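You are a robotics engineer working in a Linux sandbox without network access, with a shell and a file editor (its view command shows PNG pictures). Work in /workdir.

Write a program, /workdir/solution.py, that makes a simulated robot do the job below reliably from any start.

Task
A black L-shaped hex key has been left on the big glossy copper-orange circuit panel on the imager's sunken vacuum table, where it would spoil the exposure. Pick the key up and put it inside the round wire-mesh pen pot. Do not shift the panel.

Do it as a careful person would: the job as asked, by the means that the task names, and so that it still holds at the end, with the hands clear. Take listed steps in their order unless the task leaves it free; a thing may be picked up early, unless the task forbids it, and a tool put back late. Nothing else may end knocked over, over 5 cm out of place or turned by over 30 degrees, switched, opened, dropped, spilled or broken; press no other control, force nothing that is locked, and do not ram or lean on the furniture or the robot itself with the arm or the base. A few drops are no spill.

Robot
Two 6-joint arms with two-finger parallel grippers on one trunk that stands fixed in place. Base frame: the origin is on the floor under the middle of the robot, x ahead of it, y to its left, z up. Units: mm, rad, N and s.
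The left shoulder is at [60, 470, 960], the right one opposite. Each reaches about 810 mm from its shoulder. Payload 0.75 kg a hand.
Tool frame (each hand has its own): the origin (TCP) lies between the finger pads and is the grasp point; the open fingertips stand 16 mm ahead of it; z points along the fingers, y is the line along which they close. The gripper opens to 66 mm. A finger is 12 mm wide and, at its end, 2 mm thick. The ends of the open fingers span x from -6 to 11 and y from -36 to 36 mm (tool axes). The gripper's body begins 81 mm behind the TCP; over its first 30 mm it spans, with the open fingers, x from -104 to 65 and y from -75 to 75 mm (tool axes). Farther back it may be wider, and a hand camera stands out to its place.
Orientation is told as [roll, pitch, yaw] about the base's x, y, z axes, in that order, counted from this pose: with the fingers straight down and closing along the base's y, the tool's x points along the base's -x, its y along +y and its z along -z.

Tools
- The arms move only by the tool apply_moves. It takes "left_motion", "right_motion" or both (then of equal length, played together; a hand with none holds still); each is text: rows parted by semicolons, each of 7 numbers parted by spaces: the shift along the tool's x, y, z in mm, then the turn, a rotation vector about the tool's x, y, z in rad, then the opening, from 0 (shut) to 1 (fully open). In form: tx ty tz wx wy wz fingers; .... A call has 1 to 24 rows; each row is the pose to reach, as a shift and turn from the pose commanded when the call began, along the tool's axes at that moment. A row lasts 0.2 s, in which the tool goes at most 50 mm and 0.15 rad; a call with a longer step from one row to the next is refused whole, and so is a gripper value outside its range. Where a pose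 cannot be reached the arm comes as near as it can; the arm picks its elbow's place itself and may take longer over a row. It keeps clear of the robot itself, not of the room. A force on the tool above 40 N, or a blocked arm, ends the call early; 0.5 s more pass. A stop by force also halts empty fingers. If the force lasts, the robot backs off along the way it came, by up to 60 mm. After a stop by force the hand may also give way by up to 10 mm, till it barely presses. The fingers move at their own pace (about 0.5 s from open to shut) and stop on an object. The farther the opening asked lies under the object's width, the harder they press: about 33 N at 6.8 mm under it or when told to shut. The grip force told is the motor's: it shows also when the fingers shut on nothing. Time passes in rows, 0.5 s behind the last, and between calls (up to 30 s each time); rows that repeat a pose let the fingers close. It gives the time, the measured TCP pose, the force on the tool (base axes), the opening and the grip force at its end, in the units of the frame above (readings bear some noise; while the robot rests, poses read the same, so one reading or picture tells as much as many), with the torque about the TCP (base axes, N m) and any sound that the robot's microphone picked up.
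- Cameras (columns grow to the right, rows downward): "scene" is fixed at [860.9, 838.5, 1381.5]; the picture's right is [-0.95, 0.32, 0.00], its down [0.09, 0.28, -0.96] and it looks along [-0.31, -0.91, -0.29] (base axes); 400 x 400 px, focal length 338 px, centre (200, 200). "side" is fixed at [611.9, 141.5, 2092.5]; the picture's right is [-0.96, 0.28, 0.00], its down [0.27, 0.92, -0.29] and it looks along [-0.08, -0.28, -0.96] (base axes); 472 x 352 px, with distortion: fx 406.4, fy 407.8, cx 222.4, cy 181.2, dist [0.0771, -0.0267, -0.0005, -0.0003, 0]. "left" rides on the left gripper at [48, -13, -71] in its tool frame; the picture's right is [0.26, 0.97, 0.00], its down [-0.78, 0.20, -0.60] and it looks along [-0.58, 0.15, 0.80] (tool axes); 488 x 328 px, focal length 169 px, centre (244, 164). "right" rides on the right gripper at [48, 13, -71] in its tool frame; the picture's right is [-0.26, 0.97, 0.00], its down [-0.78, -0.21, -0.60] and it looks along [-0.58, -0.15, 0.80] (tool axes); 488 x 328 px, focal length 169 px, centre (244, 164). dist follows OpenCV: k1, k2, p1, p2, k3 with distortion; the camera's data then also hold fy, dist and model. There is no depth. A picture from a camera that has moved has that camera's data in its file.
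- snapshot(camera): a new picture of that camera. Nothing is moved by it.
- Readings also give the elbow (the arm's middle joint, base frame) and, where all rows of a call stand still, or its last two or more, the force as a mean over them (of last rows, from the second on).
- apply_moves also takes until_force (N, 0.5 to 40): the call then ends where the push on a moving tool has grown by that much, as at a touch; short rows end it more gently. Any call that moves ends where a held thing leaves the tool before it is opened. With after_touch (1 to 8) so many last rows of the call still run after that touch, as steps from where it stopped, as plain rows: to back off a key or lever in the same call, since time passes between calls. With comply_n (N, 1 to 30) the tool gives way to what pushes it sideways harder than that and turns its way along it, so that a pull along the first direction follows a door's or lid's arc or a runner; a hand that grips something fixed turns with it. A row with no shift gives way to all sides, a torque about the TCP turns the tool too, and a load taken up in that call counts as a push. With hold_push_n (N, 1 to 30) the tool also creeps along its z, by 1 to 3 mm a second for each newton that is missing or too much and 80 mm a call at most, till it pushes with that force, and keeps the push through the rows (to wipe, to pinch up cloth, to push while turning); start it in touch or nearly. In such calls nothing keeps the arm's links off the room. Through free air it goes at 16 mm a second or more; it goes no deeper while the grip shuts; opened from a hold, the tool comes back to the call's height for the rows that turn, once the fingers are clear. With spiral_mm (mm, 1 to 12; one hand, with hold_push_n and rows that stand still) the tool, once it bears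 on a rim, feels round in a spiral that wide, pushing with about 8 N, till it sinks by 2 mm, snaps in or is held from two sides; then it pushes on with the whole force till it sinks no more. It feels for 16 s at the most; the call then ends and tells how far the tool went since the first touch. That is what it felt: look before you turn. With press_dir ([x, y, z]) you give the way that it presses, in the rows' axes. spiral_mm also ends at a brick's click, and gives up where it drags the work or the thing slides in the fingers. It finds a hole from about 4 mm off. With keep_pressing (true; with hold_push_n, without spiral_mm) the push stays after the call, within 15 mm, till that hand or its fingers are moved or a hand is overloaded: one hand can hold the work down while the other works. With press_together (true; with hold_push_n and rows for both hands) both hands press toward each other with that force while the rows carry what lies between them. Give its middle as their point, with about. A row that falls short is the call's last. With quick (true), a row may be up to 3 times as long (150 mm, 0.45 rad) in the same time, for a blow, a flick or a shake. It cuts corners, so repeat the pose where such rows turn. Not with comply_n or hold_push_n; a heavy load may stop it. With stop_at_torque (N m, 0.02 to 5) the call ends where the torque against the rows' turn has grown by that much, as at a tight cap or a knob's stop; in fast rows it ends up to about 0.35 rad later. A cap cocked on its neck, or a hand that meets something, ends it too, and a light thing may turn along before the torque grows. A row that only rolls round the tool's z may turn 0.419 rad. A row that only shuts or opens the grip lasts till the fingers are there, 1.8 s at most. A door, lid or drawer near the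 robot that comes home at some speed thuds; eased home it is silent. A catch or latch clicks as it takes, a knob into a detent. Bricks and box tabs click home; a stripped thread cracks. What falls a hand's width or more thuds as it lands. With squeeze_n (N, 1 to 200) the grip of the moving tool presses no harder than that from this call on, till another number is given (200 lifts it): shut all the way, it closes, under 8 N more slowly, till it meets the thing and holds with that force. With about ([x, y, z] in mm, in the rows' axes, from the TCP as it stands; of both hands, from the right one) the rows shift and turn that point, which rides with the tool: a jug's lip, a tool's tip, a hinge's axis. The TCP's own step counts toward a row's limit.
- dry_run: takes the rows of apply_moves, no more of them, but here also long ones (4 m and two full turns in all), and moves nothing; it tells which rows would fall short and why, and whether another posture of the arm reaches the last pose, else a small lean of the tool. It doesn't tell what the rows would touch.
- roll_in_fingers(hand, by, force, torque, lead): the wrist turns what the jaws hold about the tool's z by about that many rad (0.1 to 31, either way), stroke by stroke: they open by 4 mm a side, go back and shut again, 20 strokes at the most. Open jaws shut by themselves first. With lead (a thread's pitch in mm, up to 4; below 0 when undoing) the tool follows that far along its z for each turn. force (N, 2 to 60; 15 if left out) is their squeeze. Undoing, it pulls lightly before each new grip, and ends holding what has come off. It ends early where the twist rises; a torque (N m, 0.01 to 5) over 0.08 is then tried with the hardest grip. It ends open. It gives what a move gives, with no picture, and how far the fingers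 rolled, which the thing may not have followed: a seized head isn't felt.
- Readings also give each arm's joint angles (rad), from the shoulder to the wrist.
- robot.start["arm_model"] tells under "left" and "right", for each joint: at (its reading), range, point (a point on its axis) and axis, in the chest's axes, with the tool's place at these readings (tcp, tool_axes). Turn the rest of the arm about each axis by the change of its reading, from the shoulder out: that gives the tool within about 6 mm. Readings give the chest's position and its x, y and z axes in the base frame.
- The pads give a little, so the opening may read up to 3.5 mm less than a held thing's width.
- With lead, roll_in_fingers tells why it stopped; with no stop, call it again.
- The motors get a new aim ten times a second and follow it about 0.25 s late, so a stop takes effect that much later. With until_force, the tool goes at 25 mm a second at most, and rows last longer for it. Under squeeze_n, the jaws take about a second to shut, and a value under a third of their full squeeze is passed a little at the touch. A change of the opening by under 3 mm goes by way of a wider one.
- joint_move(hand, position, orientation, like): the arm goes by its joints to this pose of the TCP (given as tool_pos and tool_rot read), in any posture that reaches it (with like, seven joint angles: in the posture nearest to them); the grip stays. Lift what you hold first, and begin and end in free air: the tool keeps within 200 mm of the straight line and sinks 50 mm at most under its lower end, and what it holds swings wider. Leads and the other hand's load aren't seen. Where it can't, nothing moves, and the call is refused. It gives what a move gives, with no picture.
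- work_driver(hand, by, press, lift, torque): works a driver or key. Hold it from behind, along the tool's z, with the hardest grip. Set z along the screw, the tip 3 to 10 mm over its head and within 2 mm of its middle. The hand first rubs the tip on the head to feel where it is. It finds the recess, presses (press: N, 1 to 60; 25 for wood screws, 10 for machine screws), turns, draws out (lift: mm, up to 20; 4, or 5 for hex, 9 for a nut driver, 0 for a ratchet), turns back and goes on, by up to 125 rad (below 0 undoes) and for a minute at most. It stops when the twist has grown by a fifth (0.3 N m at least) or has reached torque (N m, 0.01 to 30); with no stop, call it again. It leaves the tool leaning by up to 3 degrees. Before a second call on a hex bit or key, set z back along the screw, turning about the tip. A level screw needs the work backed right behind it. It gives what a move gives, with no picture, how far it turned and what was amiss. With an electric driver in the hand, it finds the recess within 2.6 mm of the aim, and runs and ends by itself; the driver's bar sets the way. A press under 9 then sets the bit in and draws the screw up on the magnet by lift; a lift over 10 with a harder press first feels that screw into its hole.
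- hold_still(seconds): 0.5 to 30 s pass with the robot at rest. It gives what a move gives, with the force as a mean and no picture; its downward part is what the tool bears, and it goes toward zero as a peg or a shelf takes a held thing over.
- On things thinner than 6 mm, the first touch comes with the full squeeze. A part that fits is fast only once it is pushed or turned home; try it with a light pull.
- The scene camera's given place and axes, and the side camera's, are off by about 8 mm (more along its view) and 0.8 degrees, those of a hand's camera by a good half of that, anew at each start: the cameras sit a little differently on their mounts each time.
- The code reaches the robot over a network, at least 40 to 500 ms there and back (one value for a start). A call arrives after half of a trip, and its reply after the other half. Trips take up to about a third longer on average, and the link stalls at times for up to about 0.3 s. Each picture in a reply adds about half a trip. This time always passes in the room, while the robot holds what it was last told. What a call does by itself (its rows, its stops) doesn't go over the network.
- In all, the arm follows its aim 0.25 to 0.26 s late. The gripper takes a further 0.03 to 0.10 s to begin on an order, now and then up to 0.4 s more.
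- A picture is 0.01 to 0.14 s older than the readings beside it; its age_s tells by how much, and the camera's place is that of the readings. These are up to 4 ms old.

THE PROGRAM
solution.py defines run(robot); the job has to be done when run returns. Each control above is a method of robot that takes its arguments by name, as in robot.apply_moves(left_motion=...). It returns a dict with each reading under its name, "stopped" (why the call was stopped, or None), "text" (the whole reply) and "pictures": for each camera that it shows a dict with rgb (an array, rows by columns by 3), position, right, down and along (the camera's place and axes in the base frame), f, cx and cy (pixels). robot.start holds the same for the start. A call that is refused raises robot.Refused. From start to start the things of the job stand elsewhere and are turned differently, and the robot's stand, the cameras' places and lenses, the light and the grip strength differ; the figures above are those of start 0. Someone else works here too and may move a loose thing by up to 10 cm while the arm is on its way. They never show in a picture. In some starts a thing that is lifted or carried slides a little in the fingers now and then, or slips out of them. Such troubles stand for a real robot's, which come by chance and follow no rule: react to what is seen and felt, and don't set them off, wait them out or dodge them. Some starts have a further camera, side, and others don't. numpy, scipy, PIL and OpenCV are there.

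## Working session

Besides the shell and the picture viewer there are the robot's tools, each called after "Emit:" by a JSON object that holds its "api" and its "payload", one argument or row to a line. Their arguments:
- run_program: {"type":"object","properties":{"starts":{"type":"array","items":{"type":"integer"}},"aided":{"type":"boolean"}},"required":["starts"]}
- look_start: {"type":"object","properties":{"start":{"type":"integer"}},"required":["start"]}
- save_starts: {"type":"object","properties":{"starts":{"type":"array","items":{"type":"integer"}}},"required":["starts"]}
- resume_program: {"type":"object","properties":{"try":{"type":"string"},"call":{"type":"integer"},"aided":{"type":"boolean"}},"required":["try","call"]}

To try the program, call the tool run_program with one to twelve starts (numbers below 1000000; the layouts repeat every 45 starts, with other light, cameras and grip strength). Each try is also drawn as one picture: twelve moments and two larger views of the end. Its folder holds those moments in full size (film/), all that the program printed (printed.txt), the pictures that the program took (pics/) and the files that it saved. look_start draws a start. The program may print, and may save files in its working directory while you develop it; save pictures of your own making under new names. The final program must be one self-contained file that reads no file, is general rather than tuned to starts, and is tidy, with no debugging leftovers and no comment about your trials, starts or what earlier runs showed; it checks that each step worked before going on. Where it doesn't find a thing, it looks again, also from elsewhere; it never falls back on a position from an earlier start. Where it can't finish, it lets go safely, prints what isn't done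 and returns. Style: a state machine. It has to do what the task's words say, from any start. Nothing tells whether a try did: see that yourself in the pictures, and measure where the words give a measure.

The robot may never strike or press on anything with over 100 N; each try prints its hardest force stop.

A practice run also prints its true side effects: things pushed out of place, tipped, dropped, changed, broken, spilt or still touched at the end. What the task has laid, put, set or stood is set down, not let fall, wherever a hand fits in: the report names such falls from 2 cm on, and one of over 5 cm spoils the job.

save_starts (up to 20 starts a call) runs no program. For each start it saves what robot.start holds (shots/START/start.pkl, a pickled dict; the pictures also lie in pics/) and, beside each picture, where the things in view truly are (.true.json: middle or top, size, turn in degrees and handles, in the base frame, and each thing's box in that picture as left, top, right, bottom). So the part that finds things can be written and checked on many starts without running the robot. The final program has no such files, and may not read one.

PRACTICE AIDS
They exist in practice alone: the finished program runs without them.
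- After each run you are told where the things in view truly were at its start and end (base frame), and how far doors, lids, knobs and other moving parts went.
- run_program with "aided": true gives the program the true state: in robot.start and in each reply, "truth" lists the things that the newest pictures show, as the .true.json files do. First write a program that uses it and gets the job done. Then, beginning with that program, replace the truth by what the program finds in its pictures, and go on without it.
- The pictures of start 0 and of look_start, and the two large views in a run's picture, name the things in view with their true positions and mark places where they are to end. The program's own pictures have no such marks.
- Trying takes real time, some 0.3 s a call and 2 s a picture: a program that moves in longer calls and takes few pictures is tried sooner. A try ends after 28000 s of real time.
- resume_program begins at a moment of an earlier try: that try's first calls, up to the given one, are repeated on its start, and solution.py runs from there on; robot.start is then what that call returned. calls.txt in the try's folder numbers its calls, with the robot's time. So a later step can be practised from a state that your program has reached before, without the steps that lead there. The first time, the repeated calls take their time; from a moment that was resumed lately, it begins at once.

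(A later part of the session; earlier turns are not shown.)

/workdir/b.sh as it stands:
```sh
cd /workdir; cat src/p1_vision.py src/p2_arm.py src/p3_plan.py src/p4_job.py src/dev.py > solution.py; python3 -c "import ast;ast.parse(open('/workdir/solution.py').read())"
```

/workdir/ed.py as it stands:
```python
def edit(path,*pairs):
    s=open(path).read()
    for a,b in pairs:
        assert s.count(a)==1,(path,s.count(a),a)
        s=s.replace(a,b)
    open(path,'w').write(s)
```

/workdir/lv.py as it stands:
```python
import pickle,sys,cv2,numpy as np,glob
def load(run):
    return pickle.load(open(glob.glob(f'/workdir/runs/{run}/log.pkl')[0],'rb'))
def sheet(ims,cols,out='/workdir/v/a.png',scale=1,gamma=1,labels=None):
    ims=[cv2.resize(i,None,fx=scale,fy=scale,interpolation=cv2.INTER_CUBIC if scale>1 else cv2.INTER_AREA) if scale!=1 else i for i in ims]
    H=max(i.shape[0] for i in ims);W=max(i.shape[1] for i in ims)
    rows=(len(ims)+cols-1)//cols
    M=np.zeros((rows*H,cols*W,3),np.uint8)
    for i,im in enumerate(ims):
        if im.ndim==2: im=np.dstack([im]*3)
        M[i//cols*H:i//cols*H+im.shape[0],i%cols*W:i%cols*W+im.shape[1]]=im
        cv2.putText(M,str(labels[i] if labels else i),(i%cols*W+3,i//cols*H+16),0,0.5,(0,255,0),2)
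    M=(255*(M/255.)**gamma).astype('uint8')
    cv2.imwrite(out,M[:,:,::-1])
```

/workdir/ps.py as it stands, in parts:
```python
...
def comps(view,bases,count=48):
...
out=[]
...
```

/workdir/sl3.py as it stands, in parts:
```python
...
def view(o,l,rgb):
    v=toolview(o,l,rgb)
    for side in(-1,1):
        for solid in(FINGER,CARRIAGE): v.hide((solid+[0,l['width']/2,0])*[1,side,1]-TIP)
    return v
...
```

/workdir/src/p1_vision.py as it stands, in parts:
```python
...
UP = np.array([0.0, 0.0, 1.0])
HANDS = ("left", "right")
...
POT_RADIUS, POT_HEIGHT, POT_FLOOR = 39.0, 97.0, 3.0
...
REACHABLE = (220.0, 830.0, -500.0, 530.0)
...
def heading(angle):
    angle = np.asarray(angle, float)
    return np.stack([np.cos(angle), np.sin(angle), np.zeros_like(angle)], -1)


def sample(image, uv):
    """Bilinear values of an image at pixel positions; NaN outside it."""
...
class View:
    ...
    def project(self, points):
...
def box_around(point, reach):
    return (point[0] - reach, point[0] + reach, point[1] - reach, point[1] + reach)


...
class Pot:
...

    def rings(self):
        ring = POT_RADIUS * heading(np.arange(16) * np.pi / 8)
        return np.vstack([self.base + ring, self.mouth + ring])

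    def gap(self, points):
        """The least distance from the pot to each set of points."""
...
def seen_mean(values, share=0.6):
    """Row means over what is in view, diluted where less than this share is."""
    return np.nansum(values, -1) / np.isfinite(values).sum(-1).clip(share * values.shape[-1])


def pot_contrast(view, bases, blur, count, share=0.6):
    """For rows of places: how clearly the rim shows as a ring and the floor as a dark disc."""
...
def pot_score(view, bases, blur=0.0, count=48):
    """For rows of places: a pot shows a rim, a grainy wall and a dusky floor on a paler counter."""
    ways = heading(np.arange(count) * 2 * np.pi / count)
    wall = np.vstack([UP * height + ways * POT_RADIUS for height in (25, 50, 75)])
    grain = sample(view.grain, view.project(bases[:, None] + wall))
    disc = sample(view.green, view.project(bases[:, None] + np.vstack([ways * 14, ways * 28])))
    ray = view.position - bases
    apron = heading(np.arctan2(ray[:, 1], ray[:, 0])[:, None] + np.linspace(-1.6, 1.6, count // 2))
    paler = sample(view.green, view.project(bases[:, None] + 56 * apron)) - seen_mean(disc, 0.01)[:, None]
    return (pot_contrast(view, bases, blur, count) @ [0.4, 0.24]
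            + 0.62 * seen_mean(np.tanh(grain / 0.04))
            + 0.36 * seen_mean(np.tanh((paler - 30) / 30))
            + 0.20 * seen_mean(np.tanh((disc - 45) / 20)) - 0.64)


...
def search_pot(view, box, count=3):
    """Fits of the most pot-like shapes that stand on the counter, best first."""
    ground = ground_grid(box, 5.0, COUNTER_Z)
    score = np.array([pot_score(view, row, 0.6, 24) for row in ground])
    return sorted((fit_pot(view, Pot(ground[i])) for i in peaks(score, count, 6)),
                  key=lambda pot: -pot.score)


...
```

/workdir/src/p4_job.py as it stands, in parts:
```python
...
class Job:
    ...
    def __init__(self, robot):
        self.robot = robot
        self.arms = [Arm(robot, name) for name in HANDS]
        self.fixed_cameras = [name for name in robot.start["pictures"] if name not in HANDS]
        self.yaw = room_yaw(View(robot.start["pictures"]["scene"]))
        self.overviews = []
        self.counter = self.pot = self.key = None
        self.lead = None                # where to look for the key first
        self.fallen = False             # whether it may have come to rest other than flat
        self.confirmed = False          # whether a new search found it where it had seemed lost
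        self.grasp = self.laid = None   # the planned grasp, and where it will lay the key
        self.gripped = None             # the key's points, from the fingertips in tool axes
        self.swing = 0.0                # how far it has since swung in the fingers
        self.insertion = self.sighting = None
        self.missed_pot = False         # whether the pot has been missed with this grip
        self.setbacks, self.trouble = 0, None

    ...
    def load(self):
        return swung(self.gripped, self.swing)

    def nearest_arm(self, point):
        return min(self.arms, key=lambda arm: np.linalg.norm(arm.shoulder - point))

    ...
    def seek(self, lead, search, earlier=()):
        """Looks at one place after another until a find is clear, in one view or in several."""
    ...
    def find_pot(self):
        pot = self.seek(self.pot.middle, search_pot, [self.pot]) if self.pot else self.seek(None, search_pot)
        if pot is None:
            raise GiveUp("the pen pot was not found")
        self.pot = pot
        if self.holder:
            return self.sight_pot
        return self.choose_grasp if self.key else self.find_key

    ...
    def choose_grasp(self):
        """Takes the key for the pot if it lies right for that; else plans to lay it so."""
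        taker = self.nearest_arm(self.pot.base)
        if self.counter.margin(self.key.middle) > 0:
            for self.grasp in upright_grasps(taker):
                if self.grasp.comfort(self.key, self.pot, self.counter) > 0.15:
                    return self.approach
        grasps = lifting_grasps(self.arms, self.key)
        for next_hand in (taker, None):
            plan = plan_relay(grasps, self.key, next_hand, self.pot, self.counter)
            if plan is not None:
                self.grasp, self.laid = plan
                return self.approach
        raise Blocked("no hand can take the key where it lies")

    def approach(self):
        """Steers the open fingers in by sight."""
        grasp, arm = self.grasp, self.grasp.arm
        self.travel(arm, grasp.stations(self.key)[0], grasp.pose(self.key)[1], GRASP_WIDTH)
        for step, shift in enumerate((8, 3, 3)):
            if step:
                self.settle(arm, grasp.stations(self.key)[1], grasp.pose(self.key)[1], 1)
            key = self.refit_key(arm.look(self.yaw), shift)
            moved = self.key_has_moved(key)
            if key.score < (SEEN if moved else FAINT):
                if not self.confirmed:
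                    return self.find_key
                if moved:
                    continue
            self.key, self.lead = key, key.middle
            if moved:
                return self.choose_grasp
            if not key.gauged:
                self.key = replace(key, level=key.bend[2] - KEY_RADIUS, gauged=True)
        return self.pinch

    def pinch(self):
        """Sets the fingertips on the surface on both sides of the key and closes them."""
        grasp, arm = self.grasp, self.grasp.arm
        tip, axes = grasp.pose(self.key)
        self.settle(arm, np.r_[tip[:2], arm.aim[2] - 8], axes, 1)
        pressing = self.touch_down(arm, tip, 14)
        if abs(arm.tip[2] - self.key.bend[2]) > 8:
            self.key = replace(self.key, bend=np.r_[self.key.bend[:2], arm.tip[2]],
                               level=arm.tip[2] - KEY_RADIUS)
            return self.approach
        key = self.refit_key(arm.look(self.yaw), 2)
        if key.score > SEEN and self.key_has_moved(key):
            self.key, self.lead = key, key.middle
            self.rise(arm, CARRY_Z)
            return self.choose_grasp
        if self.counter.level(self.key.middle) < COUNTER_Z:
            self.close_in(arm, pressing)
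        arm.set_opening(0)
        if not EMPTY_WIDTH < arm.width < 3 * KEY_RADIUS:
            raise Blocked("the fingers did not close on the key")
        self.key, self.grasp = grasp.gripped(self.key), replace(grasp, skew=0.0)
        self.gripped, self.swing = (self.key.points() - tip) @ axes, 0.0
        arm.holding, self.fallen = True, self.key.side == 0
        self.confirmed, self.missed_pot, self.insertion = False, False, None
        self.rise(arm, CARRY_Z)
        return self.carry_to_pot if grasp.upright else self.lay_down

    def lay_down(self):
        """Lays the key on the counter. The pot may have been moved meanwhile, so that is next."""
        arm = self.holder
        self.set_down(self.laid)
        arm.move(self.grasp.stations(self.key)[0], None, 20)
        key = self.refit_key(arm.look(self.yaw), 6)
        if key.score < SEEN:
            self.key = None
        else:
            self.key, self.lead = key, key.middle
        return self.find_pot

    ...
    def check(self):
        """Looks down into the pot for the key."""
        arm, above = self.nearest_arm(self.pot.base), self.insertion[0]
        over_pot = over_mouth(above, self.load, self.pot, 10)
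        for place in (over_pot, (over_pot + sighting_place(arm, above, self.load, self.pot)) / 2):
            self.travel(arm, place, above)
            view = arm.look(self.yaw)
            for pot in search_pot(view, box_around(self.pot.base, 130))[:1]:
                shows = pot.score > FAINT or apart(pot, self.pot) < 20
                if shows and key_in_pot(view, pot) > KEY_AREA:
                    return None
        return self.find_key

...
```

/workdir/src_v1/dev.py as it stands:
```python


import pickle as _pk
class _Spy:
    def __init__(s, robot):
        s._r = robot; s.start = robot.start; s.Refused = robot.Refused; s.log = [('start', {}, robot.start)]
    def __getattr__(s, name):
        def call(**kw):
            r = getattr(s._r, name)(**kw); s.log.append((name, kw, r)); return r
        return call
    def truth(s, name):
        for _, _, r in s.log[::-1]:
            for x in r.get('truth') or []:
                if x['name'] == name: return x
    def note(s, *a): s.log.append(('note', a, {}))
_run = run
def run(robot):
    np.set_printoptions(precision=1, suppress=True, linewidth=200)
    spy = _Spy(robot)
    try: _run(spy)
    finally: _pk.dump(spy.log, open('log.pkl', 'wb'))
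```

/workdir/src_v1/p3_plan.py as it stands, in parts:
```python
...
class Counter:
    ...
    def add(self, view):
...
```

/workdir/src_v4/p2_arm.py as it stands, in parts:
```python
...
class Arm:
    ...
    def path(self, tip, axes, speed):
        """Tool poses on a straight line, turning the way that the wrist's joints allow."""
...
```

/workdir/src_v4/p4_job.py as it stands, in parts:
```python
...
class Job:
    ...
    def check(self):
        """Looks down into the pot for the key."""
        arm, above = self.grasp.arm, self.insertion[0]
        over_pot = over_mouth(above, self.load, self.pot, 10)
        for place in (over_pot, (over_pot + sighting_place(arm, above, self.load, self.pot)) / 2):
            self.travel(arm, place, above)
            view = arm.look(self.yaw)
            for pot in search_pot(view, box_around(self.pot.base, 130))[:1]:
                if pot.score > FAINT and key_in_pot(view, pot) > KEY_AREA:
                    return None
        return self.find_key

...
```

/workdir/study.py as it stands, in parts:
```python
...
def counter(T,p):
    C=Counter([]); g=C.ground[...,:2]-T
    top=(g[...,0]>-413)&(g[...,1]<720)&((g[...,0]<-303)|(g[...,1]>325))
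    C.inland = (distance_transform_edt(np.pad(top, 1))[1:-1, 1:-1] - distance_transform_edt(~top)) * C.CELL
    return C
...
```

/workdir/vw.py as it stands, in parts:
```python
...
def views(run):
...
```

```bash
cd /workdir && python3 - <<'E'
from ed import edit
edit('src/p4_job.py',
('''            self.key = None
        else:
            self.key, self.lead = key, key.middle
        return self.find_pot
''','''            return self.find_key
        self.key, self.lead = key, key.middle
        return self.find_pot
'''),
("        self.confirmed, self.missed_pot, self.insertion = False, False, None\n","        self.confirmed = self.missed_pot = False\n"),
("arm, above = self.nearest_arm(self.pot.base), self.insertion[0]\n        over_pot","arm, above = self.grasp.arm, self.insertion[0]\n        over_pot"),
("        taker = self.nearest_arm(self.pot.base)\n","        taker, self.insertion = self.nearest_arm(self.pot.base), None\n"),
('''        pot = self.seek(self.pot.middle, search_pot, [self.pot]) if self.pot else self.seek(None, search_pot)
''','''        """Finds the pot, or makes sure that it still stands where it was."""
        pot = self.seek(self.pot and self.pot.middle, search_pot, [self.pot] if self.pot else [])
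'''),
('''        """Lays the key on the counter. The pot may have been moved meanwhile, so that is next."""''','''        """Lays the key on the counter and checks that it lies there."""'''),
)
E
bash b.sh; sed -n 205,262p src/p4_job.py
```

```text
        return key.side != self.key.side or np.abs(key.points() - self.key.points()).max() > 22

    # ---- states

    def survey(self):
        """Each hand's camera looks over its half of the station."""
        self.overviews = []
        for arm in self.arms:
            for x, z, lean in ((300, 1150, 0), (460, 1130, 18)):
                self.travel(arm, [x, arm.sign * 190, z], leaning(0, np.radians(lean)))
                self.overviews.append(arm.look(self.yaw))
        self.counter = Counter(self.overviews)
        return self.find_pot

    def find_pot(self):
        """Finds the pot, or makes sure that it still stands where it was."""
        pot = self.seek(self.pot and self.pot.middle, search_pot, [self.pot] if self.pot else [])
        if pot is None:
            raise GiveUp("the pen pot was not found")
        self.pot = pot
        if self.holder:
            return self.sight_pot
        return self.choose_grasp if self.key else self.find_key

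    def find_key(self):
        key = self.seek(self.lead, self.keys_in)
        if key is None:
            raise GiveUp("the hex key was not found")
        self.confirmed = self.key is not None and not self.key_has_moved(key)
        self.key, self.lead = key, key.middle
        return self.choose_grasp

    def choose_grasp(self):
        """Takes the key for the pot if it lies right for that; else plans to lay it so."""
        taker, self.insertion = self.nearest_arm(self.pot.base), None
        if self.counter.margin(self.key.middle) > 0:
            for self.grasp in upright_grasps(taker):
                if self.grasp.comfort(self.key, self.pot, self.counter) > 0.15:
                    return self.approach
        grasps = lifting_grasps(self.arms, self.key)
        for next_hand in (taker, None):
            plan = plan_relay(grasps, self.key, next_hand, self.pot, self.counter)
            if plan is not None:
                self.grasp, self.laid = plan
                return self.approach
        raise Blocked("no hand can take the key where it lies")

    def approach(self):
        """Steers the open fingers in by sight."""
        grasp, arm = self.grasp, self.grasp.arm
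        self.travel(arm, grasp.stations(self.key)[0], grasp.pose(self.key)[1], GRASP_WIDTH)
        for step, shift in enumerate((8, 3, 3)):
            if step:
                self.settle(arm, grasp.stations(self.key)[1], grasp.pose(self.key)[1], 1)
            key = self.refit_key(arm.look(self.yaw), shift)
            moved = self.key_has_moved(key)
            if key.score < (SEEN if moved else FAINT):
                if not self.confirmed:
```

Emit:
{"api": "run_program", "payload": {
  "starts": [67,90,93,96,99,102,107,112],
  "aided": true
}}

```text
start 67: the program ran to its end; ended at 239 s after 168 calls; force stops 0; side effects: none; picture: runs/028_start67/film.png
truly, at the start (base frame, mm): large hex key middle [547.0, -153.0, 878.0], turned -90.0 degrees; pen pot middle [348.0, 147.0, 949.0], turned 25.0 degrees; circuit panel middle [691.0, -283.0, 874.0], turned -90.0 degrees
truly, at the end (base frame, mm): large hex key middle [328.0, 141.0, 952.0], turned 136.0 degrees; pen pot middle [348.0, 147.0, 949.0], turned 25.0 degrees; circuit panel middle [691.0, -283.0, 874.0], turned -90.0 degrees; cordless mouse middle [398.0, -720.0, 920.0], turned -96.0 degrees; hard mouse mat middle [405.0, -747.0, 901.0], turned -89.0 degrees; vacuum switch middle [300.0, -670.0, 801.0], turned to 0.0 degrees (shut 0.0, open 90.0)
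truly, parts that move: vacuum switch turns from 0 (shut) to 90 (open) degrees: 0 at the start, 0 to 0 on the way, 0 at the end; vacuum table slides from 0 (shut) to 760 (open) mm: 0 at the start, 0 to 0 on the way, 0 at the end
The hex key stands in the pen pot.

start 90: the program ran to its end; ended at 251 s after 171 calls; force stops 0; side effects: none; picture: runs/028_start90/film.png
truly, at the start (base frame, mm): large hex key middle [650.0, -130.0, 877.0], turned -90.0 degrees; pen pot middle [495.0, 189.0, 949.0], turned -92.0 degrees; circuit panel middle [794.0, -260.0, 873.0], turned -90.0 degrees; cordless mouse middle [448.0, -770.0, 920.0], turned -96.0 degrees; hard mouse mat middle [455.0, -797.0, 901.0], turned -89.0 degrees; vacuum switch middle [350.0, -720.0, 801.0], turned to 0.0 degrees (shut 0.0, open 90.0); imager start button middle [353.0, -820.0, 800.0], slid to -0.0 (shut 0.0, open 4.0)
truly, at the end (base frame, mm): large hex key middle [514.0, 181.0, 951.0], turned 176.0 degrees; pen pot middle [495.0, 189.0, 949.0], turned -92.0 degrees; circuit panel middle [794.0, -260.0, 873.0], turned -90.0 degrees; cordless mouse middle [448.0, -770.0, 920.0], turned -96.0 degrees
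truly, parts that move: vacuum switch turns from 0 (shut) to 90 (open) degrees: 0 at the start, 0 to 0 on the way, 0 at the end; imager start button slides from 0 (shut) to 4 (open) mm: -0 at the start, -0 to -0 on the way, -0 at the end; vacuum table slides from 0 (shut) to 760 (open) mm: 0 at the start, 0 to 0 on the way, -0 at the end
The hex key stands in the pen pot.

start 93: the program ran to its end; ended at 330 s after 198 calls; force stops 0; side effects: none; picture: runs/028_start93/film.png
truly, at the start (base frame, mm): large hex key middle [662.0, -130.0, 877.0], turned -90.0 degrees; pen pot middle [494.0, 104.0, 949.0], turned 87.0 degrees; circuit panel middle [806.0, -260.0, 873.0], turned -90.0 degrees; cordless mouse middle [448.0, -770.0, 920.0], turned -96.0 degrees; hard mouse mat middle [456.0, -797.0, 901.0], turned -89.0 degrees; vacuum switch middle [350.0, -720.0, 801.0], turned to 0.0 degrees (shut 0.0, open 90.0); imager start button middle [353.0, -820.0, 800.0], slid to -0.0 (shut 0.0, open 4.0); panel cleaner switch middle [-81.0, 630.0, 1008.0], turned to 0.0 degrees (shut 0.0, open 60.0)
truly, at the end (base frame, mm): large hex key middle [478.0, 83.0, 952.0], turned 77.0 degrees; pen pot middle [494.0, 104.0, 949.0], turned 87.0 degrees; circuit panel middle [806.0, -260.0, 873.0], turned -90.0 degrees; cordless mouse middle [448.0, -770.0, 920.0], turned -96.0 degrees; hard mouse mat middle [456.0, -797.0, 901.0], turned -89.0 degrees; vacuum switch middle [350.0, -720.0, 801.0], turned to 0.0 degrees (shut 0.0, open 90.0); panel cleaner switch middle [-81.0, 630.0, 1008.0], turned to 0.0 degrees (shut 0.0, open 60.0)
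truly, parts that move: vacuum switch turns from 0 (shut) to 90 (open) degrees: 0 at the start, 0 to 0 on the way, 0 at the end; imager start button slides from 0 (shut) to 4 (open) mm: -0 at the start, -0 to -0 on the way, -0 at the end; panel cleaner switch turns from 0 (shut) to 60 (open) degrees: 0 at the start, 0 to 0 on the way, 0 at the end; vacuum table slides from 0 (shut) to 760 (open) mm: 0 at the start, 0 to 0 on the way, 0 at the end
The hex key stands in the pen pot.

start 96: the program ran to its end; ended at 192 s after 131 calls; force stops 0; side effects: none; picture: runs/028_start96/film.png
truly, at the start (base frame, mm): large hex key middle [547.0, -199.0, 878.0], turned -90.0 degrees; pen pot middle [472.0, 134.0, 949.0], turned 71.0 degrees; circuit panel middle [691.0, -329.0, 874.0], turned -90.0 degrees
truly, at the end (base frame, mm): large hex key middle [486.0, 128.0, 950.0], turned 180.0 degrees; pen pot middle [472.0, 134.0, 949.0], turned 70.0 degrees; circuit panel middle [691.0, -329.0, 874.0], turned -90.0 degrees; cordless mouse middle [398.0, -770.0, 920.0], turned -96.0 degrees; hard mouse mat middle [406.0, -797.0, 901.0], turned -89.0 degrees; vacuum switch middle [300.0, -720.0, 801.0], turned to 0.0 degrees (shut 0.0, open 90.0)
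truly, parts that move: vacuum switch turns from 0 (shut) to 90 (open) degrees: 0 at the start, 0 to 0 on the way, 0 at the end; vacuum table slides from 0 (shut) to 760 (open) mm: 0 at the start, 0 to 0 on the way, 0 at the end
The hex key stands in the pen pot.

start 99: the program ran to its end; ended at 269 s after 215 calls; force stops 0; side effects: none; picture: runs/028_start99/film.png
truly, at the start (base frame, mm): large hex key middle [597.0, -179.0, 878.0], turned -90.0 degrees; pen pot middle [520.0, 214.0, 949.0], turned 30.0 degrees; circuit panel middle [741.0, -309.0, 874.0], turned -90.0 degrees
truly, at the end (base frame, mm): large hex key middle [539.0, 211.0, 952.0], turned -107.0 degrees; pen pot middle [520.0, 214.0, 949.0], turned 30.0 degrees; circuit panel middle [741.0, -309.0, 874.0], turned -90.0 degrees; cordless mouse middle [448.0, -770.0, 920.0], turned -96.0 degrees
truly, parts that move: vacuum switch turns from 0 (shut) to 90 (open) degrees: 0 at the start, 0 to 0 on the way, 0 at the end; vacuum table slides from 0 (shut) to 760 (open) mm: 0 at the start, 0 to 0 on the way, 0 at the end
The hex key stands in the pen pot.

start 102: the program ran to its end; ended at 242 s after 138 calls; force stops 0; side effects: none; picture: runs/028_start102/film.png
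truly, at the start (base frame, mm): large hex key middle [597.0, -125.0, 878.0], turned -90.0 degrees; pen pot middle [475.0, 125.0, 950.0], turned 51.0 degrees; circuit panel middle [741.0, -255.0, 874.0], turned -90.0 degrees
truly, at the end (base frame, mm): large hex key middle [468.0, 110.0, 953.0], turned 71.0 degrees; pen pot middle [474.0, 125.0, 950.0], turned 50.0 degrees; circuit panel middle [741.0, -255.0, 874.0], turned -90.0 degrees; cordless mouse middle [448.0, -720.0, 920.0], turned -96.0 degrees; hard mouse mat middle [455.0, -747.0, 901.0], turned -89.0 degrees; vacuum switch middle [350.0, -670.0, 801.0], turned to 0.0 degrees (shut 0.0, open 90.0)
truly, parts that move: vacuum switch turns from 0 (shut) to 90 (open) degrees: 0 at the start, 0 to 0 on the way, 0 at the end; vacuum table slides from 0 (shut) to 760 (open) mm: 0 at the start, 0 to 0 on the way, -0 at the end
The hex key stands in the pen pot.

start 107: the program ran to its end; ended at 211 s after 159 calls; force stops 0; side effects: none; picture: runs/028_start107/film.png
truly, at the start (base frame, mm): large hex key middle [647.0, -147.0, 878.0], turned -90.0 degrees; pen pot middle [478.0, 312.0, 949.0], turned -166.0 degrees; circuit panel middle [791.0, -277.0, 874.0], turned -90.0 degrees; cordless mouse middle [498.0, -720.0, 920.0], turned -96.0 degrees; vacuum switch middle [400.0, -670.0, 801.0], turned to 0.0 degrees (shut 0.0, open 90.0); hard mouse mat middle [506.0, -747.0, 901.0], turned -89.0 degrees
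truly, at the end (base frame, mm): large hex key middle [463.0, 302.0, 951.0], turned 40.0 degrees; pen pot middle [478.0, 312.0, 949.0], turned -166.0 degrees; circuit panel middle [791.0, -277.0, 874.0], turned -90.0 degrees; cordless mouse middle [498.0, -720.0, 920.0], turned -96.0 degrees; vacuum switch middle [400.0, -670.0, 801.0], turned to 0.0 degrees (shut 0.0, open 90.0); hard mouse mat middle [506.0, -747.0, 901.0], turned -89.0 degrees; panel cleaner switch middle [-31.0, 680.0, 1008.0], turned to 0.0 degrees (shut 0.0, open 60.0)
truly, parts that move: vacuum switch turns from 0 (shut) to 90 (open) degrees: 0 at the start, 0 to 0 on the way, 0 at the end; panel cleaner switch turns from 0 (shut) to 60 (open) degrees: 0 at the start, 0 to 0 on the way, 0 at the end; vacuum table slides from 0 (shut) to 760 (open) mm: 0 at the start, 0 to 0 on the way, -0 at the end
The hex key stands in the pen pot.

start 112: the program ran to its end; ended at 296 s after 180 calls; force stops 0; side effects: none; picture: runs/028_start112/film.png
truly, at the start (base frame, mm): large hex key middle [547.0, -153.0, 878.0], turned -90.0 degrees; pen pot middle [348.0, 147.0, 949.0], turned 25.0 degrees; circuit panel middle [691.0, -283.0, 874.0], turned -90.0 degrees
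truly, at the end (base frame, mm): large hex key middle [329.0, 151.0, 949.0], turned 45.0 degrees; pen pot middle [347.0, 151.0, 949.0], turned 22.0 degrees; circuit panel middle [691.0, -283.0, 874.0], turned -90.0 degrees; cordless mouse middle [398.0, -720.0, 920.0], turned -96.0 degrees; hard mouse mat middle [405.0, -747.0, 901.0], turned -89.0 degrees; vacuum switch middle [300.0, -670.0, 801.0], turned to 0.0 degrees (shut 0.0, open 90.0)
truly, parts that move: vacuum switch turns from 0 (shut) to 90 (open) degrees: 0 at the start, 0 to 0 on the way, 0 at the end; vacuum table slides from 0 (shut) to 760 (open) mm: 0 at the start, 0 to 0 on the way, 0 at the end
The hex key stands in the pen pot.
```

```bash
cd /workdir && python3 summ2.py '028*' | sed 's/T\[[^]]*\]//g; s/L\[[^]]*\]//g; s/STOP([^)]*)[^)]*)//g' | cut -c1-400; rm -rf src_v5; cp -r src src_v5; cat > f.sh <<'E'
cd /workdir; cat src/p1_vision.py src/p2_arm.py src/p3_plan.py src/p4_job.py > solution.py
E
bash f.sh; python3 - <<'E'
import ast,re,collections
s=open('/workdir/solution.py').read(); t=ast.parse(s)
defs=set()
for n in ast.walk(t):
    if isinstance(n,(ast.FunctionDef,ast.ClassDef)): defs.add(n.name)
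    if isinstance(n,ast.Name) and isinstance(n.ctx,ast.Store): defs.add(n.id)
    if isinstance(n,ast.Attribute) and isinstance(n.ctx,ast.Store): defs.add(n.attr)
    if isinstance(n,ast.alias): defs.add((n.asname or n.name))
used={n.id for n in ast.walk(t) if isinstance(n,ast.Name) and isinstance(n.ctx,ast.Load)}|{n.attr for n in ast.walk(t) if isinstance(n,ast.Attribute) and isinstance(n.ctx,ast.Load)}
print('unused',defs-used)
for f in ast.walk(t):
    if isinstance(f,ast.FunctionDef):
        ld={n.id for n in ast.walk(f) if isinstance(n,ast.Name) and isinstance(n.ctx,ast.Load)}
        st={n.id for n in ast.walk(f) if isinstance(n,ast.Name) and isinstance(n.ctx,ast.Store)}|{a.arg for a in f.args.args}
        if st-ld-{'self','_'}: print(f.name,st-ld)
print(len(s.splitlines()),'lines; longest',max(map(len,s.splitlines())), [l for l in s.splitlines() if re.search(r'open\(|pickle|truth|print\(|trial|debug',l)])
E
```

```text
028_start102 241s FIND_P@18 P0.61 FIND_K@32 |r S22 1 28 0 c1.0 .71 .49 .49  .48   .89 FIND_P@145 P0.64 |l L77 -1 45 0 c1.0 .91 .85 .83  .64 P0.63 rim0.66  P0.46 area363 {'pen': [-1.0, 0.0, -1.0]}
028_start107 211s FIND_P@10 P0.87 FIND_K@20 |r S22 1 40 0 c1.0 .62 .59 .65  .32   .77 FIND_P@100 P0.86 |l L77 -1 45 0 c1.0 .94 .88 .87  .61  EXC carry_to_pot Slipped() RECOVE@138 FIND_K@139 |l L77 -1 45 0 c0.66 .92 .86 .86  .56 P0.74 rim0.85  P0.76 area342 {}
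028_start112 296s FIND_P@16 P0.33 P0.01 P- P0.35 P0.15 P- P0.15 P0.52 FIND_K@78 |r S22 1 19 0 c1.0 .46 .36 .40  .49   .92 FIND_P@186 P0.14 P0.43 |l L77 -1 45 0 c1.0 .95 .88 .87  .61 P0.60 rim0.45  P0.38 area355 {'pen': [-1.0, 4.0, -3.0]}
028_start67 239s FIND_P@14 P0.40 P0.02 P0.09 P0.46 P0.39 FIND_K@46 |r S22 1 19 0 c1.0 .48 .48 .49  .38   .91 FIND_P@141 P0.19 P0.40 P0.21 P- P0.40 |l L77 -1 45 0 c1.0 .94 .87 .87  .53 P0.42 rim0.57  P0.45 area241 {}
028_start90 250s FIND_P@13 P0.83 FIND_K@24 |r S22 1 49 0 c1.0 .74 .72 .68  .41   .89 FIND_P@117 P0.85 |l L77 -1 45 0 c1.0 .93 .85 .84  .36 EXC pinch Slipped() RECOVE@154 FIND_K@157 |l L77 -1 45 0 c0.92 .92 .83 .82  .44 P0.72 rim0.91  P0.74 area353 {}
028_start93 329s FIND_P@16 P0.58 P0.70 FIND_K@35 |r S22 1 46 0 c1.0 .52 .20 FIND_K@83 |r S22 1 22 0 c1.0 .46 .45 .43  .30   .88 FIND_P@181 P0.61 |l L77 -1 45 0 c0.76 .92 .79 .80  .59  EXC pinch Slipped() RECOVE@218 FIND_K@221 |l L77 -1 45 0 c0.72 .91 .87 .87  .59 P0.53 rim0.79  P0.71 area375 {}
028_start96 192s FIND_P@14 P0.68 FIND_K@26 |r L32 1 19 0 c1.0 .51 .66 .67  .52   .88 FIND_P@112 P0.71 |l L77 -1 45 0 c1.0 .93 .85 .85  .62 P0.61 rim0.88  P0.69 area358 {'pen': [0.0, 0.0, -1.0]}
028_start99 269s FIND_P@13 P0.80 FIND_K@24 |r S22 1 19 0 c1.0 .44 .50 .55  .36   EXC pinch Slipped() RECOVE@88 FIND_K@91 |r S22 1 19 0 c1.0 .45 .66 .03  .25  EXC pinch Blocked('the fingers did not close on the key') RECOVE@130 FIND_K@135 |r S22 1 19 0 c1.0 .43 .33 .51  .49   .92 FIND_P@198 P0.82 |l L77 -1 45 0 c1.0 .94 .84 .84  .55 P0.79 rim0.96  P0.45 area210 {}
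unused {'rings', 'run', '_', '__init__'}
1439 lines; longest 108 ['        print("The hex key stands in the pen pot.")', '        print("Not done: the hex key is not in the pen pot; %s." % reason)', '        print("Not done: the arms are not parked. %s" % trouble)']
```

```bash
cd /workdir && python3 vw.py 200 028_start112:20:80 028_start112:186:205 028_start67:141:175; python3 - <<'E'
import re
s=open('ps.py').read().split("out=[]")[0]; exec(s)
for run in ('028_start112','028_start67'):
  for e in views(run):
    ks=[m for m in e['marks'] if m[0]=='pot']; tr=e['truth'].get('pen pot')
    if not ks or e['cam'] not in HANDS or e.get('holding'): continue
    if np.linalg.norm((ks[-1][1]-tr['centre'])[:2])<30: print(run,round(e['t']),'%.2f'%ks[-1][2],comps(e['v'],ks[-1][1][None]),e['v'].position.round())
E
```

```text
028_start112 30 0.33 [0.69 0.3  0.64 0.36 0.47] [ 251.  258. 1144.]
028_start112 53 0.35 [0.52 0.26 0.6  0.49 0.87] [ 332.  220. 1177.]
028_start112 72 0.15 [ 0.74 -0.04  0.66 -0.27  0.99] [ 305.  151. 1125.]
028_start112 78 0.52 [0.67 0.19 0.76 0.7  0.58] [ 284.  323. 1129.]
028_start112 196 0.14 [0.03 0.74 0.62 0.36 0.37] [ 255.  255. 1141.]
028_start112 200 0.43 [0.55 0.5  0.63 0.49 0.82] [ 335.  213. 1174.]
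028_start112 292 0.38 [0.65 0.56 0.65 0.51 0.2 ] [ 347.  138. 1193.]
028_start67 27 0.40 [0.76 0.21 0.66 0.36 0.73] [ 254.  253. 1144.]
028_start67 42 0.46 [0.57 0.45 0.58 0.58 0.97] [ 343.  207. 1167.]
028_start67 46 0.39 [0.57 0.51 0.61 0.3  0.95] [ 315.  192. 1163.]
028_start67 149 0.19 [0.04 0.73 0.65 0.36 0.51] [ 253.  259. 1143.]
028_start67 153 0.40 [0.51 0.45 0.56 0.5  0.98] [ 335.  215. 1177.]
028_start67 159 0.21 [0.06 0.69 0.64 0.36 0.69] [ 258.  250. 1131.]
028_start67 168 0.40 [0.17 0.74 0.67 0.52 0.95] [ 161.  373. 1143.]
028_start67 235 0.45 [0.62 0.54 0.59 0.53 0.8 ] [ 352.  163. 1188.]
```

View /workdir/v/a.png

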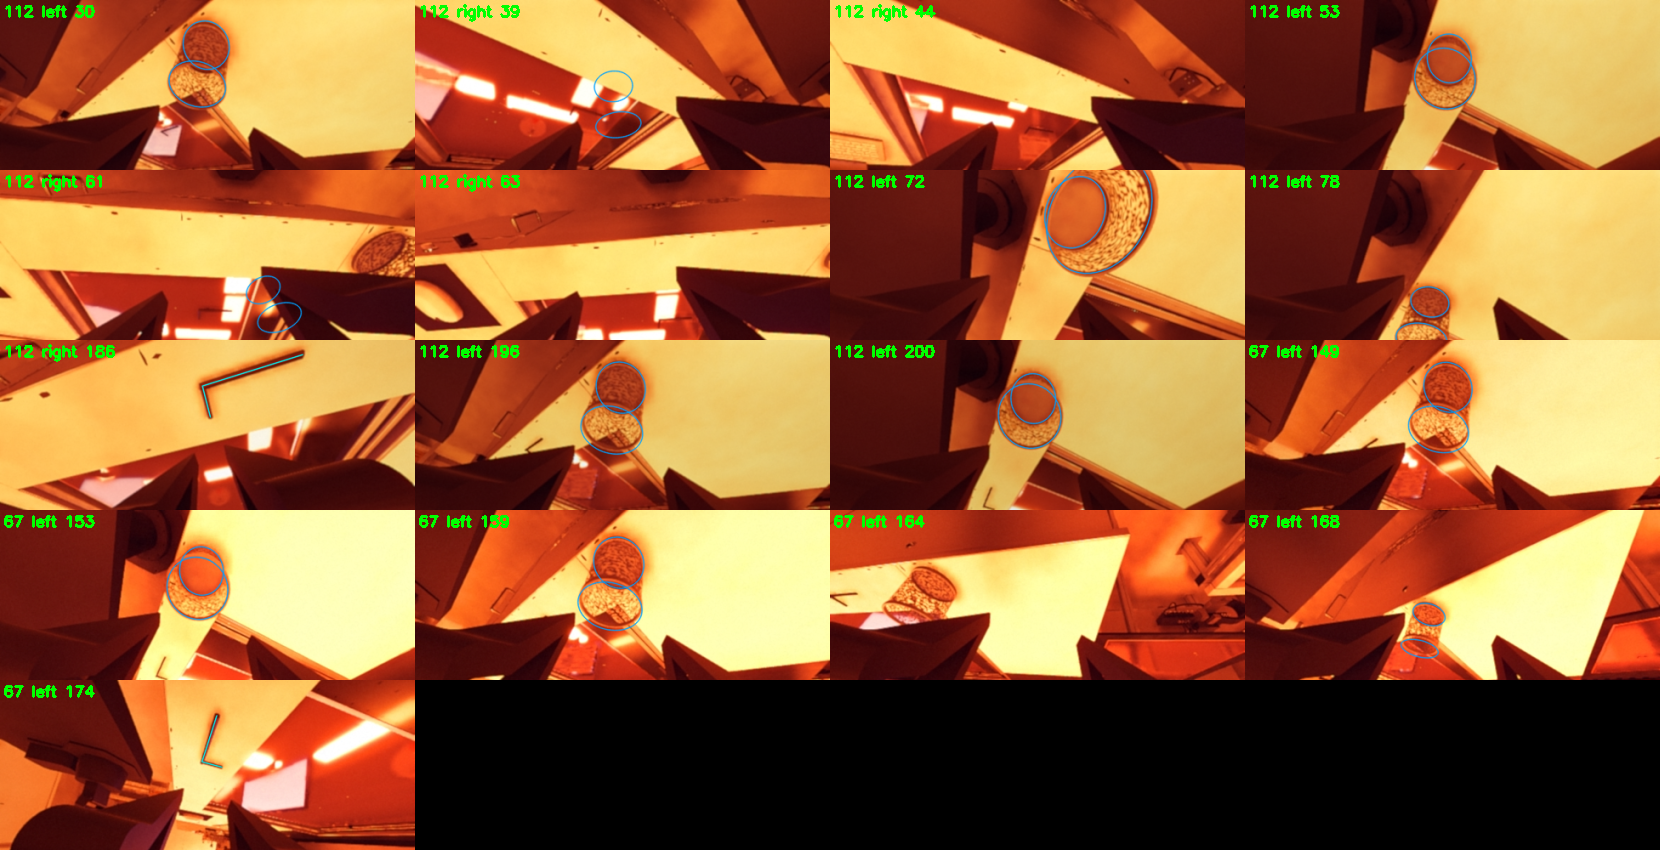

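```bash
cd /workdir && cat > pt1.py <<'E'
import sys,glob,os,pickle; from vw import *
def feats(view,base,count=48):
    bases=base[None]; ways = heading(np.arange(count) * 2 * np.pi / count)
    wall = np.vstack([UP * height + ways * POT_RADIUS for height in (25, 50, 75)])
    uv=view.project(bases[:, None] + wall)
    if not hasattr(view,'g2'):
        sh=np.log(cv2.GaussianBlur(view.rgb.sum(2), (0, 0), 0.6) + 20)
        m=cv2.medianBlur((sh*35).astype(np.uint8),9).astype(np.float32)/35+0.5/35
        view.g2=cv2.GaussianBlur(abs(sh-m),(0,0),1.5); view.g2[view.hidden]=np.nan
    disc = sample(view.green, view.project(bases[:, None] + np.vstack([ways * 14, ways * 28])))
    ray = view.position - bases
    apron = heading(np.arctan2(ray[:, 1], ray[:, 0])[:, None] + np.linspace(-1.6, 1.6, count // 2))
    paler = sample(view.green, view.project(bases[:, None] + 56 * apron)) - seen_mean(disc, 0.01)[:, None]
    return dict(con=pot_contrast(view,bases,0.,count)[0],grain=sample(view.grain,uv)[0],g2=sample(view.g2,uv)[0],paler=paler[0],disc=disc[0])
part=int(sys.argv[1]); out=[]
runs=[os.path.basename(d) for d in sorted(glob.glob('runs/02[5-8]*'))][part::2]
for run in runs:
    if run=='025_start53': continue
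    V=views(run); tr=V[0]['truth'].get('pen pot')
    for e in V:
        tr=e['truth'].get('pen pot'); v=e['v']; ks=[m for m in e['marks'] if m[0]=='pot']
        if not tr: continue
        wide=e['cam'] not in HANDS or e['t']<V[3]['t']+.1
        if not wide and not ks or 'tip' in e and e.get('holding') and np.linalg.norm((e['tip']-tr['centre'])[:2])<45: continue
        if e['cam'] in HANDS and 'tip' not in e: continue
        for p in search_pot(v,REACHABLE if wide else box_around(ks[-1][1],160),3):
            d=np.linalg.norm((p.base-tr['centre'])[:2])
            if 35<d<60: continue
            out.append((d<=35,wide,run,round(e['t']),p.score,feats(v,p.base)))
pickle.dump(out,open('pt%d.pkl'%part,'wb')); print(len(out))
E
(OMP_NUM_THREADS=1 timeout 560 python3 pt1.py 0 & OMP_NUM_THREADS=1 timeout 560 python3 pt1.py 1; wait)
```

```text
617
624
```

```bash
cd /workdir && cat > pt2.py <<'E'
import pickle,numpy as np,warnings,sys; sys.path.insert(0,'src'); from p1_vision import seen_mean
warnings.simplefilter('ignore'); np.set_printoptions(precision=2,suppress=True,linewidth=200)
D=pickle.load(open('pt0.pkl','rb'))+pickle.load(open('pt1.pkl','rb'))
y=np.array([d[0] for d in D]); wide=np.array([d[1] for d in D]); S=lambda k:np.array([d[5][k] for d in D])
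con,grain,g2,paler,disc=map(S,'con grain g2 paler disc'.split())
def top(v,k):
    s=-np.sort(-v,axis=1)[:,:k]; return seen_mean(s,1.0)
F=dict(rim=con[:,0],floor=con[:,1],both=con.max(1),grain=seen_mean(np.tanh(grain/.04)),grain25=seen_mean(np.tanh(grain/.025)),g2=seen_mean(np.tanh(g2/.08)),g2b=seen_mean(np.tanh(g2/.05)),
 paler=seen_mean(np.tanh((paler-30)/30)),paltop=top(np.tanh((paler-30)/30),14),disc=seen_mean(np.tanh((disc-45)/20)))
def rep(name,s):
    print(name,'| near T',np.percentile(s[y&~wide],[0,2,5,10,50]),'F',np.sort(s[~y&~wide])[::-1][[0,1,3,10]],'| wide T',np.percentile(s[y&wide],[5,10,25,50]),'F',np.sort(s[~y&wide])[::-1][[0,2,6,20]])
rep('now',np.array([d[4] for d in D])); print((y&~wide).sum(),(~y&~wide).sum(),(y&wide).sum(),(~y&wide).sum())
from scipy.optimize import minimize
for ks in ['rim floor grain paler disc','rim floor grain paltop disc','rim floor g2 paltop disc','rim floor g2b paltop disc','rim floor grain25 paltop disc','rim floor g2 paler disc','rim floor both g2 paltop disc']:
    X=np.c_[np.stack([F[k] for k in ks.split()],1),np.ones(len(y))]; wt=np.where(wide,.4,1)
    loss=lambda w:(wt*np.where(y,(0.62-X@w).clip(0),(X@w-0.1).clip(0))**2).sum()+.3*(w[:-1]**2).sum()
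    r=minimize(loss,np.zeros(X.shape[1])); print(ks,r.x,round(r.fun,2)); rep('   ',X@r.x)
E
python3 pt2.py
```

```text
now | near T [-0.03  0.3   0.36  0.4   0.64] F [0.31 0.31 0.29 0.25] | wide T [0.26 0.39 0.53 0.63] F [0.65 0.52 0.49 0.41]
149 172 264 656
rim floor grain paler disc [ 0.72  0.78  0.34  0.21  0.33 -0.72] 5.78
    | near T [0.1  0.33 0.41 0.5  0.72] F [0.27 0.26 0.2  0.15] | wide T [0.21 0.42 0.57 0.72] F [0.71 0.53 0.48 0.35]
rim floor grain paltop disc [ 0.76  0.82  0.31  0.18  0.33 -0.74] 6.33
    | near T [0.08 0.33 0.41 0.51 0.7 ] F [0.27 0.25 0.21 0.16] | wide T [0.2  0.39 0.57 0.69] F [0.67 0.51 0.45 0.36]
rim floor g2 paltop disc [ 0.85  0.86  0.15  0.19  0.34 -0.7 ] 6.78
    | near T [0.12 0.31 0.4  0.49 0.71] F [0.34 0.26 0.23 0.19] | wide T [0.22 0.37 0.54 0.69] F [0.63 0.52 0.47 0.35]
rim floor g2b paltop disc [ 0.81  0.84  0.22  0.18  0.33 -0.74] 6.68
    | near T [0.11 0.32 0.41 0.49 0.71] F [0.3  0.26 0.21 0.18] | wide T [0.21 0.36 0.55 0.69] F [0.64 0.51 0.46 0.35]
rim floor grain25 paltop disc [ 0.74  0.81  0.32  0.18  0.32 -0.77] 6.35
    | near T [0.08 0.34 0.42 0.5  0.7 ] F [0.28 0.22 0.2  0.16] | wide T [0.19 0.38 0.56 0.69] F [0.66 0.5  0.44 0.35]
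rim floor g2 paler disc [ 0.81  0.82  0.19  0.21  0.34 -0.67] 6.27
    | near T [0.14 0.33 0.42 0.48 0.71] F [0.36 0.29 0.23 0.18] | wide T [0.24 0.4  0.57 0.71] F [0.66 0.53 0.5  0.35]
rim floor both g2 paltop disc [ 0.59  0.55  0.52  0.16  0.21  0.36 -0.79] 6.31
    | near T [0.1  0.36 0.41 0.47 0.74] F [0.3  0.28 0.21 0.15] | wide T [0.22 0.41 0.56 0.7 ] F [0.72 0.54 0.49 0.36]
```

```bash
cd /workdir && python3 - <<'E'
from ed import edit
edit('src/p1_vision.py',("@ [0.4, 0.24]\n            + 0.62 *","@ [0.6, 0.56]\n            + 0.46 *"),("            + 0.36 * seen_mean(np.tanh((paler","            + 0.26 * seen_mean(np.tanh((paler"),("+ 0.20 * seen_mean(np.tanh((disc - 45) / 20)) - 0.64)","+ 0.28 * seen_mean(np.tanh((disc - 45) / 20)) - 0.68)"),
('''    def rings(self):
        ring = POT_RADIUS * heading(np.arange(16) * np.pi / 8)
        return np.vstack([self.base + ring, self.mouth + ring])

''',''))
E
(OMP_NUM_THREADS=1 timeout 560 python3 pt1.py 0 & OMP_NUM_THREADS=1 timeout 560 python3 pt1.py 1; wait); python3 pt2.py | head -4; python3 - <<'E'
import pickle
D=pickle.load(open('/workdir/pt0.pkl','rb'))+pickle.load(open('/workdir/pt1.pkl','rb'))
print([(d[2][4:],d[3],round(d[4],2)) for d in sorted([d for d in D if d[0] and not d[1]],key=lambda d:d[4])[:10]])
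print([(d[2][4:],d[3],round(d[4],2)) for d in sorted([d for d in D if not d[0]],key=lambda d:-d[4])[:6]])
E
```

```text
609
627
now | near T [0.06 0.39 0.43 0.51 0.7 ] F [0.28 0.26 0.23 0.19] | wide T [0.3  0.43 0.58 0.69] F [0.7  0.53 0.48 0.39]
149 169 263 655
rim floor grain paler disc [ 0.76  0.74  0.35  0.26  0.36 -0.79] 5.6
    | near T [0.07 0.39 0.42 0.5  0.73] F [0.26 0.26 0.19 0.15] | wide T [0.24 0.42 0.57 0.72] F [0.69 0.53 0.49 0.34]
[('start67', 208, 0.06), ('start112', 72, 0.2), ('start67', 64, 0.38), ('start112', 196, 0.39), ('start67', 26, 0.42), ('start67', 206, 0.42), ('start112', 53, 0.42), ('start112', 30, 0.42), ('start57', 200, 0.45), ('start67', 49, 0.45)]
[('start73', 9, 0.7), ('start73', 20, 0.67), ('start46', 27, 0.53), ('start46', 28, 0.52), ('start90', 3, 0.5), ('start49', 4, 0.49)]
```

```bash
cd /workdir && bash b.sh && echo built
```

```text
built
```

Emit:
{"api": "run_program", "payload": {
  "starts": [112,157,101,114],
  "aided": true
}}

```text
start 112: the program ran to its end; ended at 284 s after 177 calls; force stops 0; side effects: none; picture: runs/029_start112/film.png
truly, at the start (base frame, mm): large hex key middle [547.0, -153.0, 878.0], turned -90.0 degrees; pen pot middle [348.0, 147.0, 949.0], turned 25.0 degrees; circuit panel middle [691.0, -283.0, 874.0], turned -90.0 degrees
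truly, at the end (base frame, mm): large hex key middle [333.0, 156.0, 946.0], turned 46.0 degrees; pen pot middle [345.0, 154.0, 949.0], turned 25.0 degrees; circuit panel middle [691.0, -283.0, 874.0], turned -90.0 degrees; cordless mouse middle [398.0, -720.0, 920.0], turned -96.0 degrees; hard mouse mat middle [405.0, -747.0, 901.0], turned -89.0 degrees; vacuum switch middle [300.0, -670.0, 801.0], turned to 0.0 degrees (shut 0.0, open 90.0)
truly, parts that move: vacuum switch turns from 0 (shut) to 90 (open) degrees: 0 at the start, 0 to 0 on the way, 0 at the end; vacuum table slides from 0 (shut) to 760 (open) mm: 0 at the start, 0 to 0 on the way, 0 at the end
The hex key stands in the pen pot.

start 157: the program ran to its end; ended at 242 s after 191 calls; force stops 0; side effects: none; picture: runs/029_start157/film.png
truly, at the start (base frame, mm): large hex key middle [547.0, -153.0, 878.0], turned -90.0 degrees; pen pot middle [348.0, 147.0, 949.0], turned 25.0 degrees; circuit panel middle [691.0, -283.0, 874.0], turned -90.0 degrees
truly, at the end (base frame, mm): large hex key middle [332.0, 144.0, 950.0], turned 29.0 degrees; pen pot middle [348.0, 147.0, 949.0], turned 24.0 degrees; circuit panel middle [691.0, -283.0, 874.0], turned -90.0 degrees; cordless mouse middle [398.0, -720.0, 920.0], turned -96.0 degrees; hard mouse mat middle [405.0, -747.0, 901.0], turned -89.0 degrees; vacuum switch middle [300.0, -670.0, 801.0], turned to 0.0 degrees (shut 0.0, open 90.0)
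truly, parts that move: vacuum switch turns from 0 (shut) to 90 (open) degrees: 0 at the start, 0 to 0 on the way, 0 at the end; vacuum table slides from 0 (shut) to 760 (open) mm: 0 at the start, 0 to 0 on the way, 0 at the end
The hex key stands in the pen pot.

start 101: the program ran to its end; ended at 183 s after 141 calls; force stops 0; side effects: none; picture: runs/029_start101/film.png
truly, at the start (base frame, mm): large hex key middle [497.0, -214.0, 878.0], turned -90.0 degrees; pen pot middle [340.0, 215.0, 949.0], turned -96.0 degrees; circuit panel middle [641.0, -344.0, 874.0], turned -90.0 degrees; cordless mouse middle [348.0, -770.0, 920.0], turned -96.0 degrees; hard mouse mat middle [356.0, -797.0, 901.0], turned -89.0 degrees; vacuum switch middle [250.0, -720.0, 801.0], turned to 0.0 degrees (shut 0.0, open 90.0)
truly, at the end (base frame, mm): large hex key middle [327.0, 212.0, 949.0], turned 30.0 degrees; pen pot middle [340.0, 215.0, 949.0], turned -96.0 degrees; circuit panel middle [641.0, -344.0, 874.0], turned -90.0 degrees; cordless mouse middle [348.0, -770.0, 920.0], turned -96.0 degrees; hard mouse mat middle [356.0, -797.0, 901.0], turned -89.0 degrees
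truly, parts that move: vacuum switch turns from 0 (shut) to 90 (open) degrees: 0 at the start, 0 to 0 on the way, 0 at the end; vacuum table slides from 0 (shut) to 760 (open) mm: 0 at the start, 0 to 0 on the way, 0 at the end
The hex key stands in the pen pot.

start 114: the program ran to its end; ended at 338 s after 203 calls; force stops 0; side effects: none; picture: runs/029_start114/film.png
truly, at the start (base frame, mm): large hex key middle [619.0, -130.0, 877.0], turned -90.0 degrees; pen pot middle [380.0, 71.0, 949.0], turned -169.0 degrees; circuit panel middle [763.0, -260.0, 873.0], turned -90.0 degrees
truly, at the end (base frame, mm): large hex key middle [382.0, 69.0, 947.0], turned 163.0 degrees; pen pot middle [376.0, 76.0, 949.0], turned -170.0 degrees; circuit panel middle [763.0, -260.0, 873.0], turned -90.0 degrees; cordless mouse middle [398.0, -770.0, 920.0], turned -96.0 degrees; hard mouse mat middle [406.0, -797.0, 901.0], turned -89.0 degrees; vacuum switch middle [300.0, -720.0, 801.0], turned to 0.0 degrees (shut 0.0, open 90.0)
truly, parts that move: vacuum switch turns from 0 (shut) to 90 (open) degrees: 0 at the start, 0 to 0 on the way, 0 at the end; vacuum table slides from 0 (shut) to 760 (open) mm: 0 at the start, 0 to 0 on the way, 0 at the end
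The hex key stands in the pen pot.
```

```bash
cd /workdir && python3 summ2.py '029*' | sed 's/T\[[^]]*\]//g; s/L\[[^]]*\]//g; s/STOP([^)]*)[^)]*)//g' | cut -c1-400
```

```text
029_start101 183s FIND_P@10 P0.67 FIND_K@19 |r L32 1 19 0 c1.0 .72 .01 FIND_K@54 |r L32 1 19 0 c1.0 .70 .65 .69  .55   .82 FIND_P@112 P0.68 |l L77 -1 45 0 c1.0 .95 .91 .90  .63 P0.76 rim0.75  P0.70 area259 {}
029_start112 284s FIND_P@16 P0.43 P0.44 P0.45 FIND_K@39 |r S22 1 19 0 c1.0 .47 .09 FIND_K@85 |r S22 1 19 0 c1.0 .40 .35 .35  .34   .91 FIND_P@172 P0.35 P0.59 |l L77 -1 45 0 c1.0 .94 .88 .87  .56 P0.62 rim0.42  P0.39 area308 {'pen': [-3.0, 7.0, 0.0]}
029_start114 338s FIND_P@16 P0.26 P0.06 P0.30 P- P0.29 P0.24 P0.26 P-0.10 P0.60 FIND_K@84 |r S22 1 34 0 c1.0 .68 .06 FIND_K@122 |r S22 1 19 0 c1.0 .59 .59 .52  .35   .91 FIND_P@221 P0.27 P0.25 P0.30 |l L77 -1 45 0 c0.62 .91 .85 .84  .50 P0.44 rim0.89  P0.41 area422 {'pen': [-4.0, 5.0, -1.0]}
029_start157 242s FIND_P@13 P0.53 P0.58 FIND_K@26 |r S22 1 19 0 c1.0 .43 .37 .51  .32   .93 FIND_P@110 P0.46 |l L77 -1 45 0 c1.0 .94 .64 |l L77 -1 45 0 c0.42 .92 .87 .88  .67 EXC pinch Slipped() RECOVE@152 FIND_K@154 |l L77 -1 45 0 c0.59 .89 .85 .85  .65 P0.45 rim0.63  P0.48 area338 {'pen': [0.0, 0.0, -1.0]}
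```

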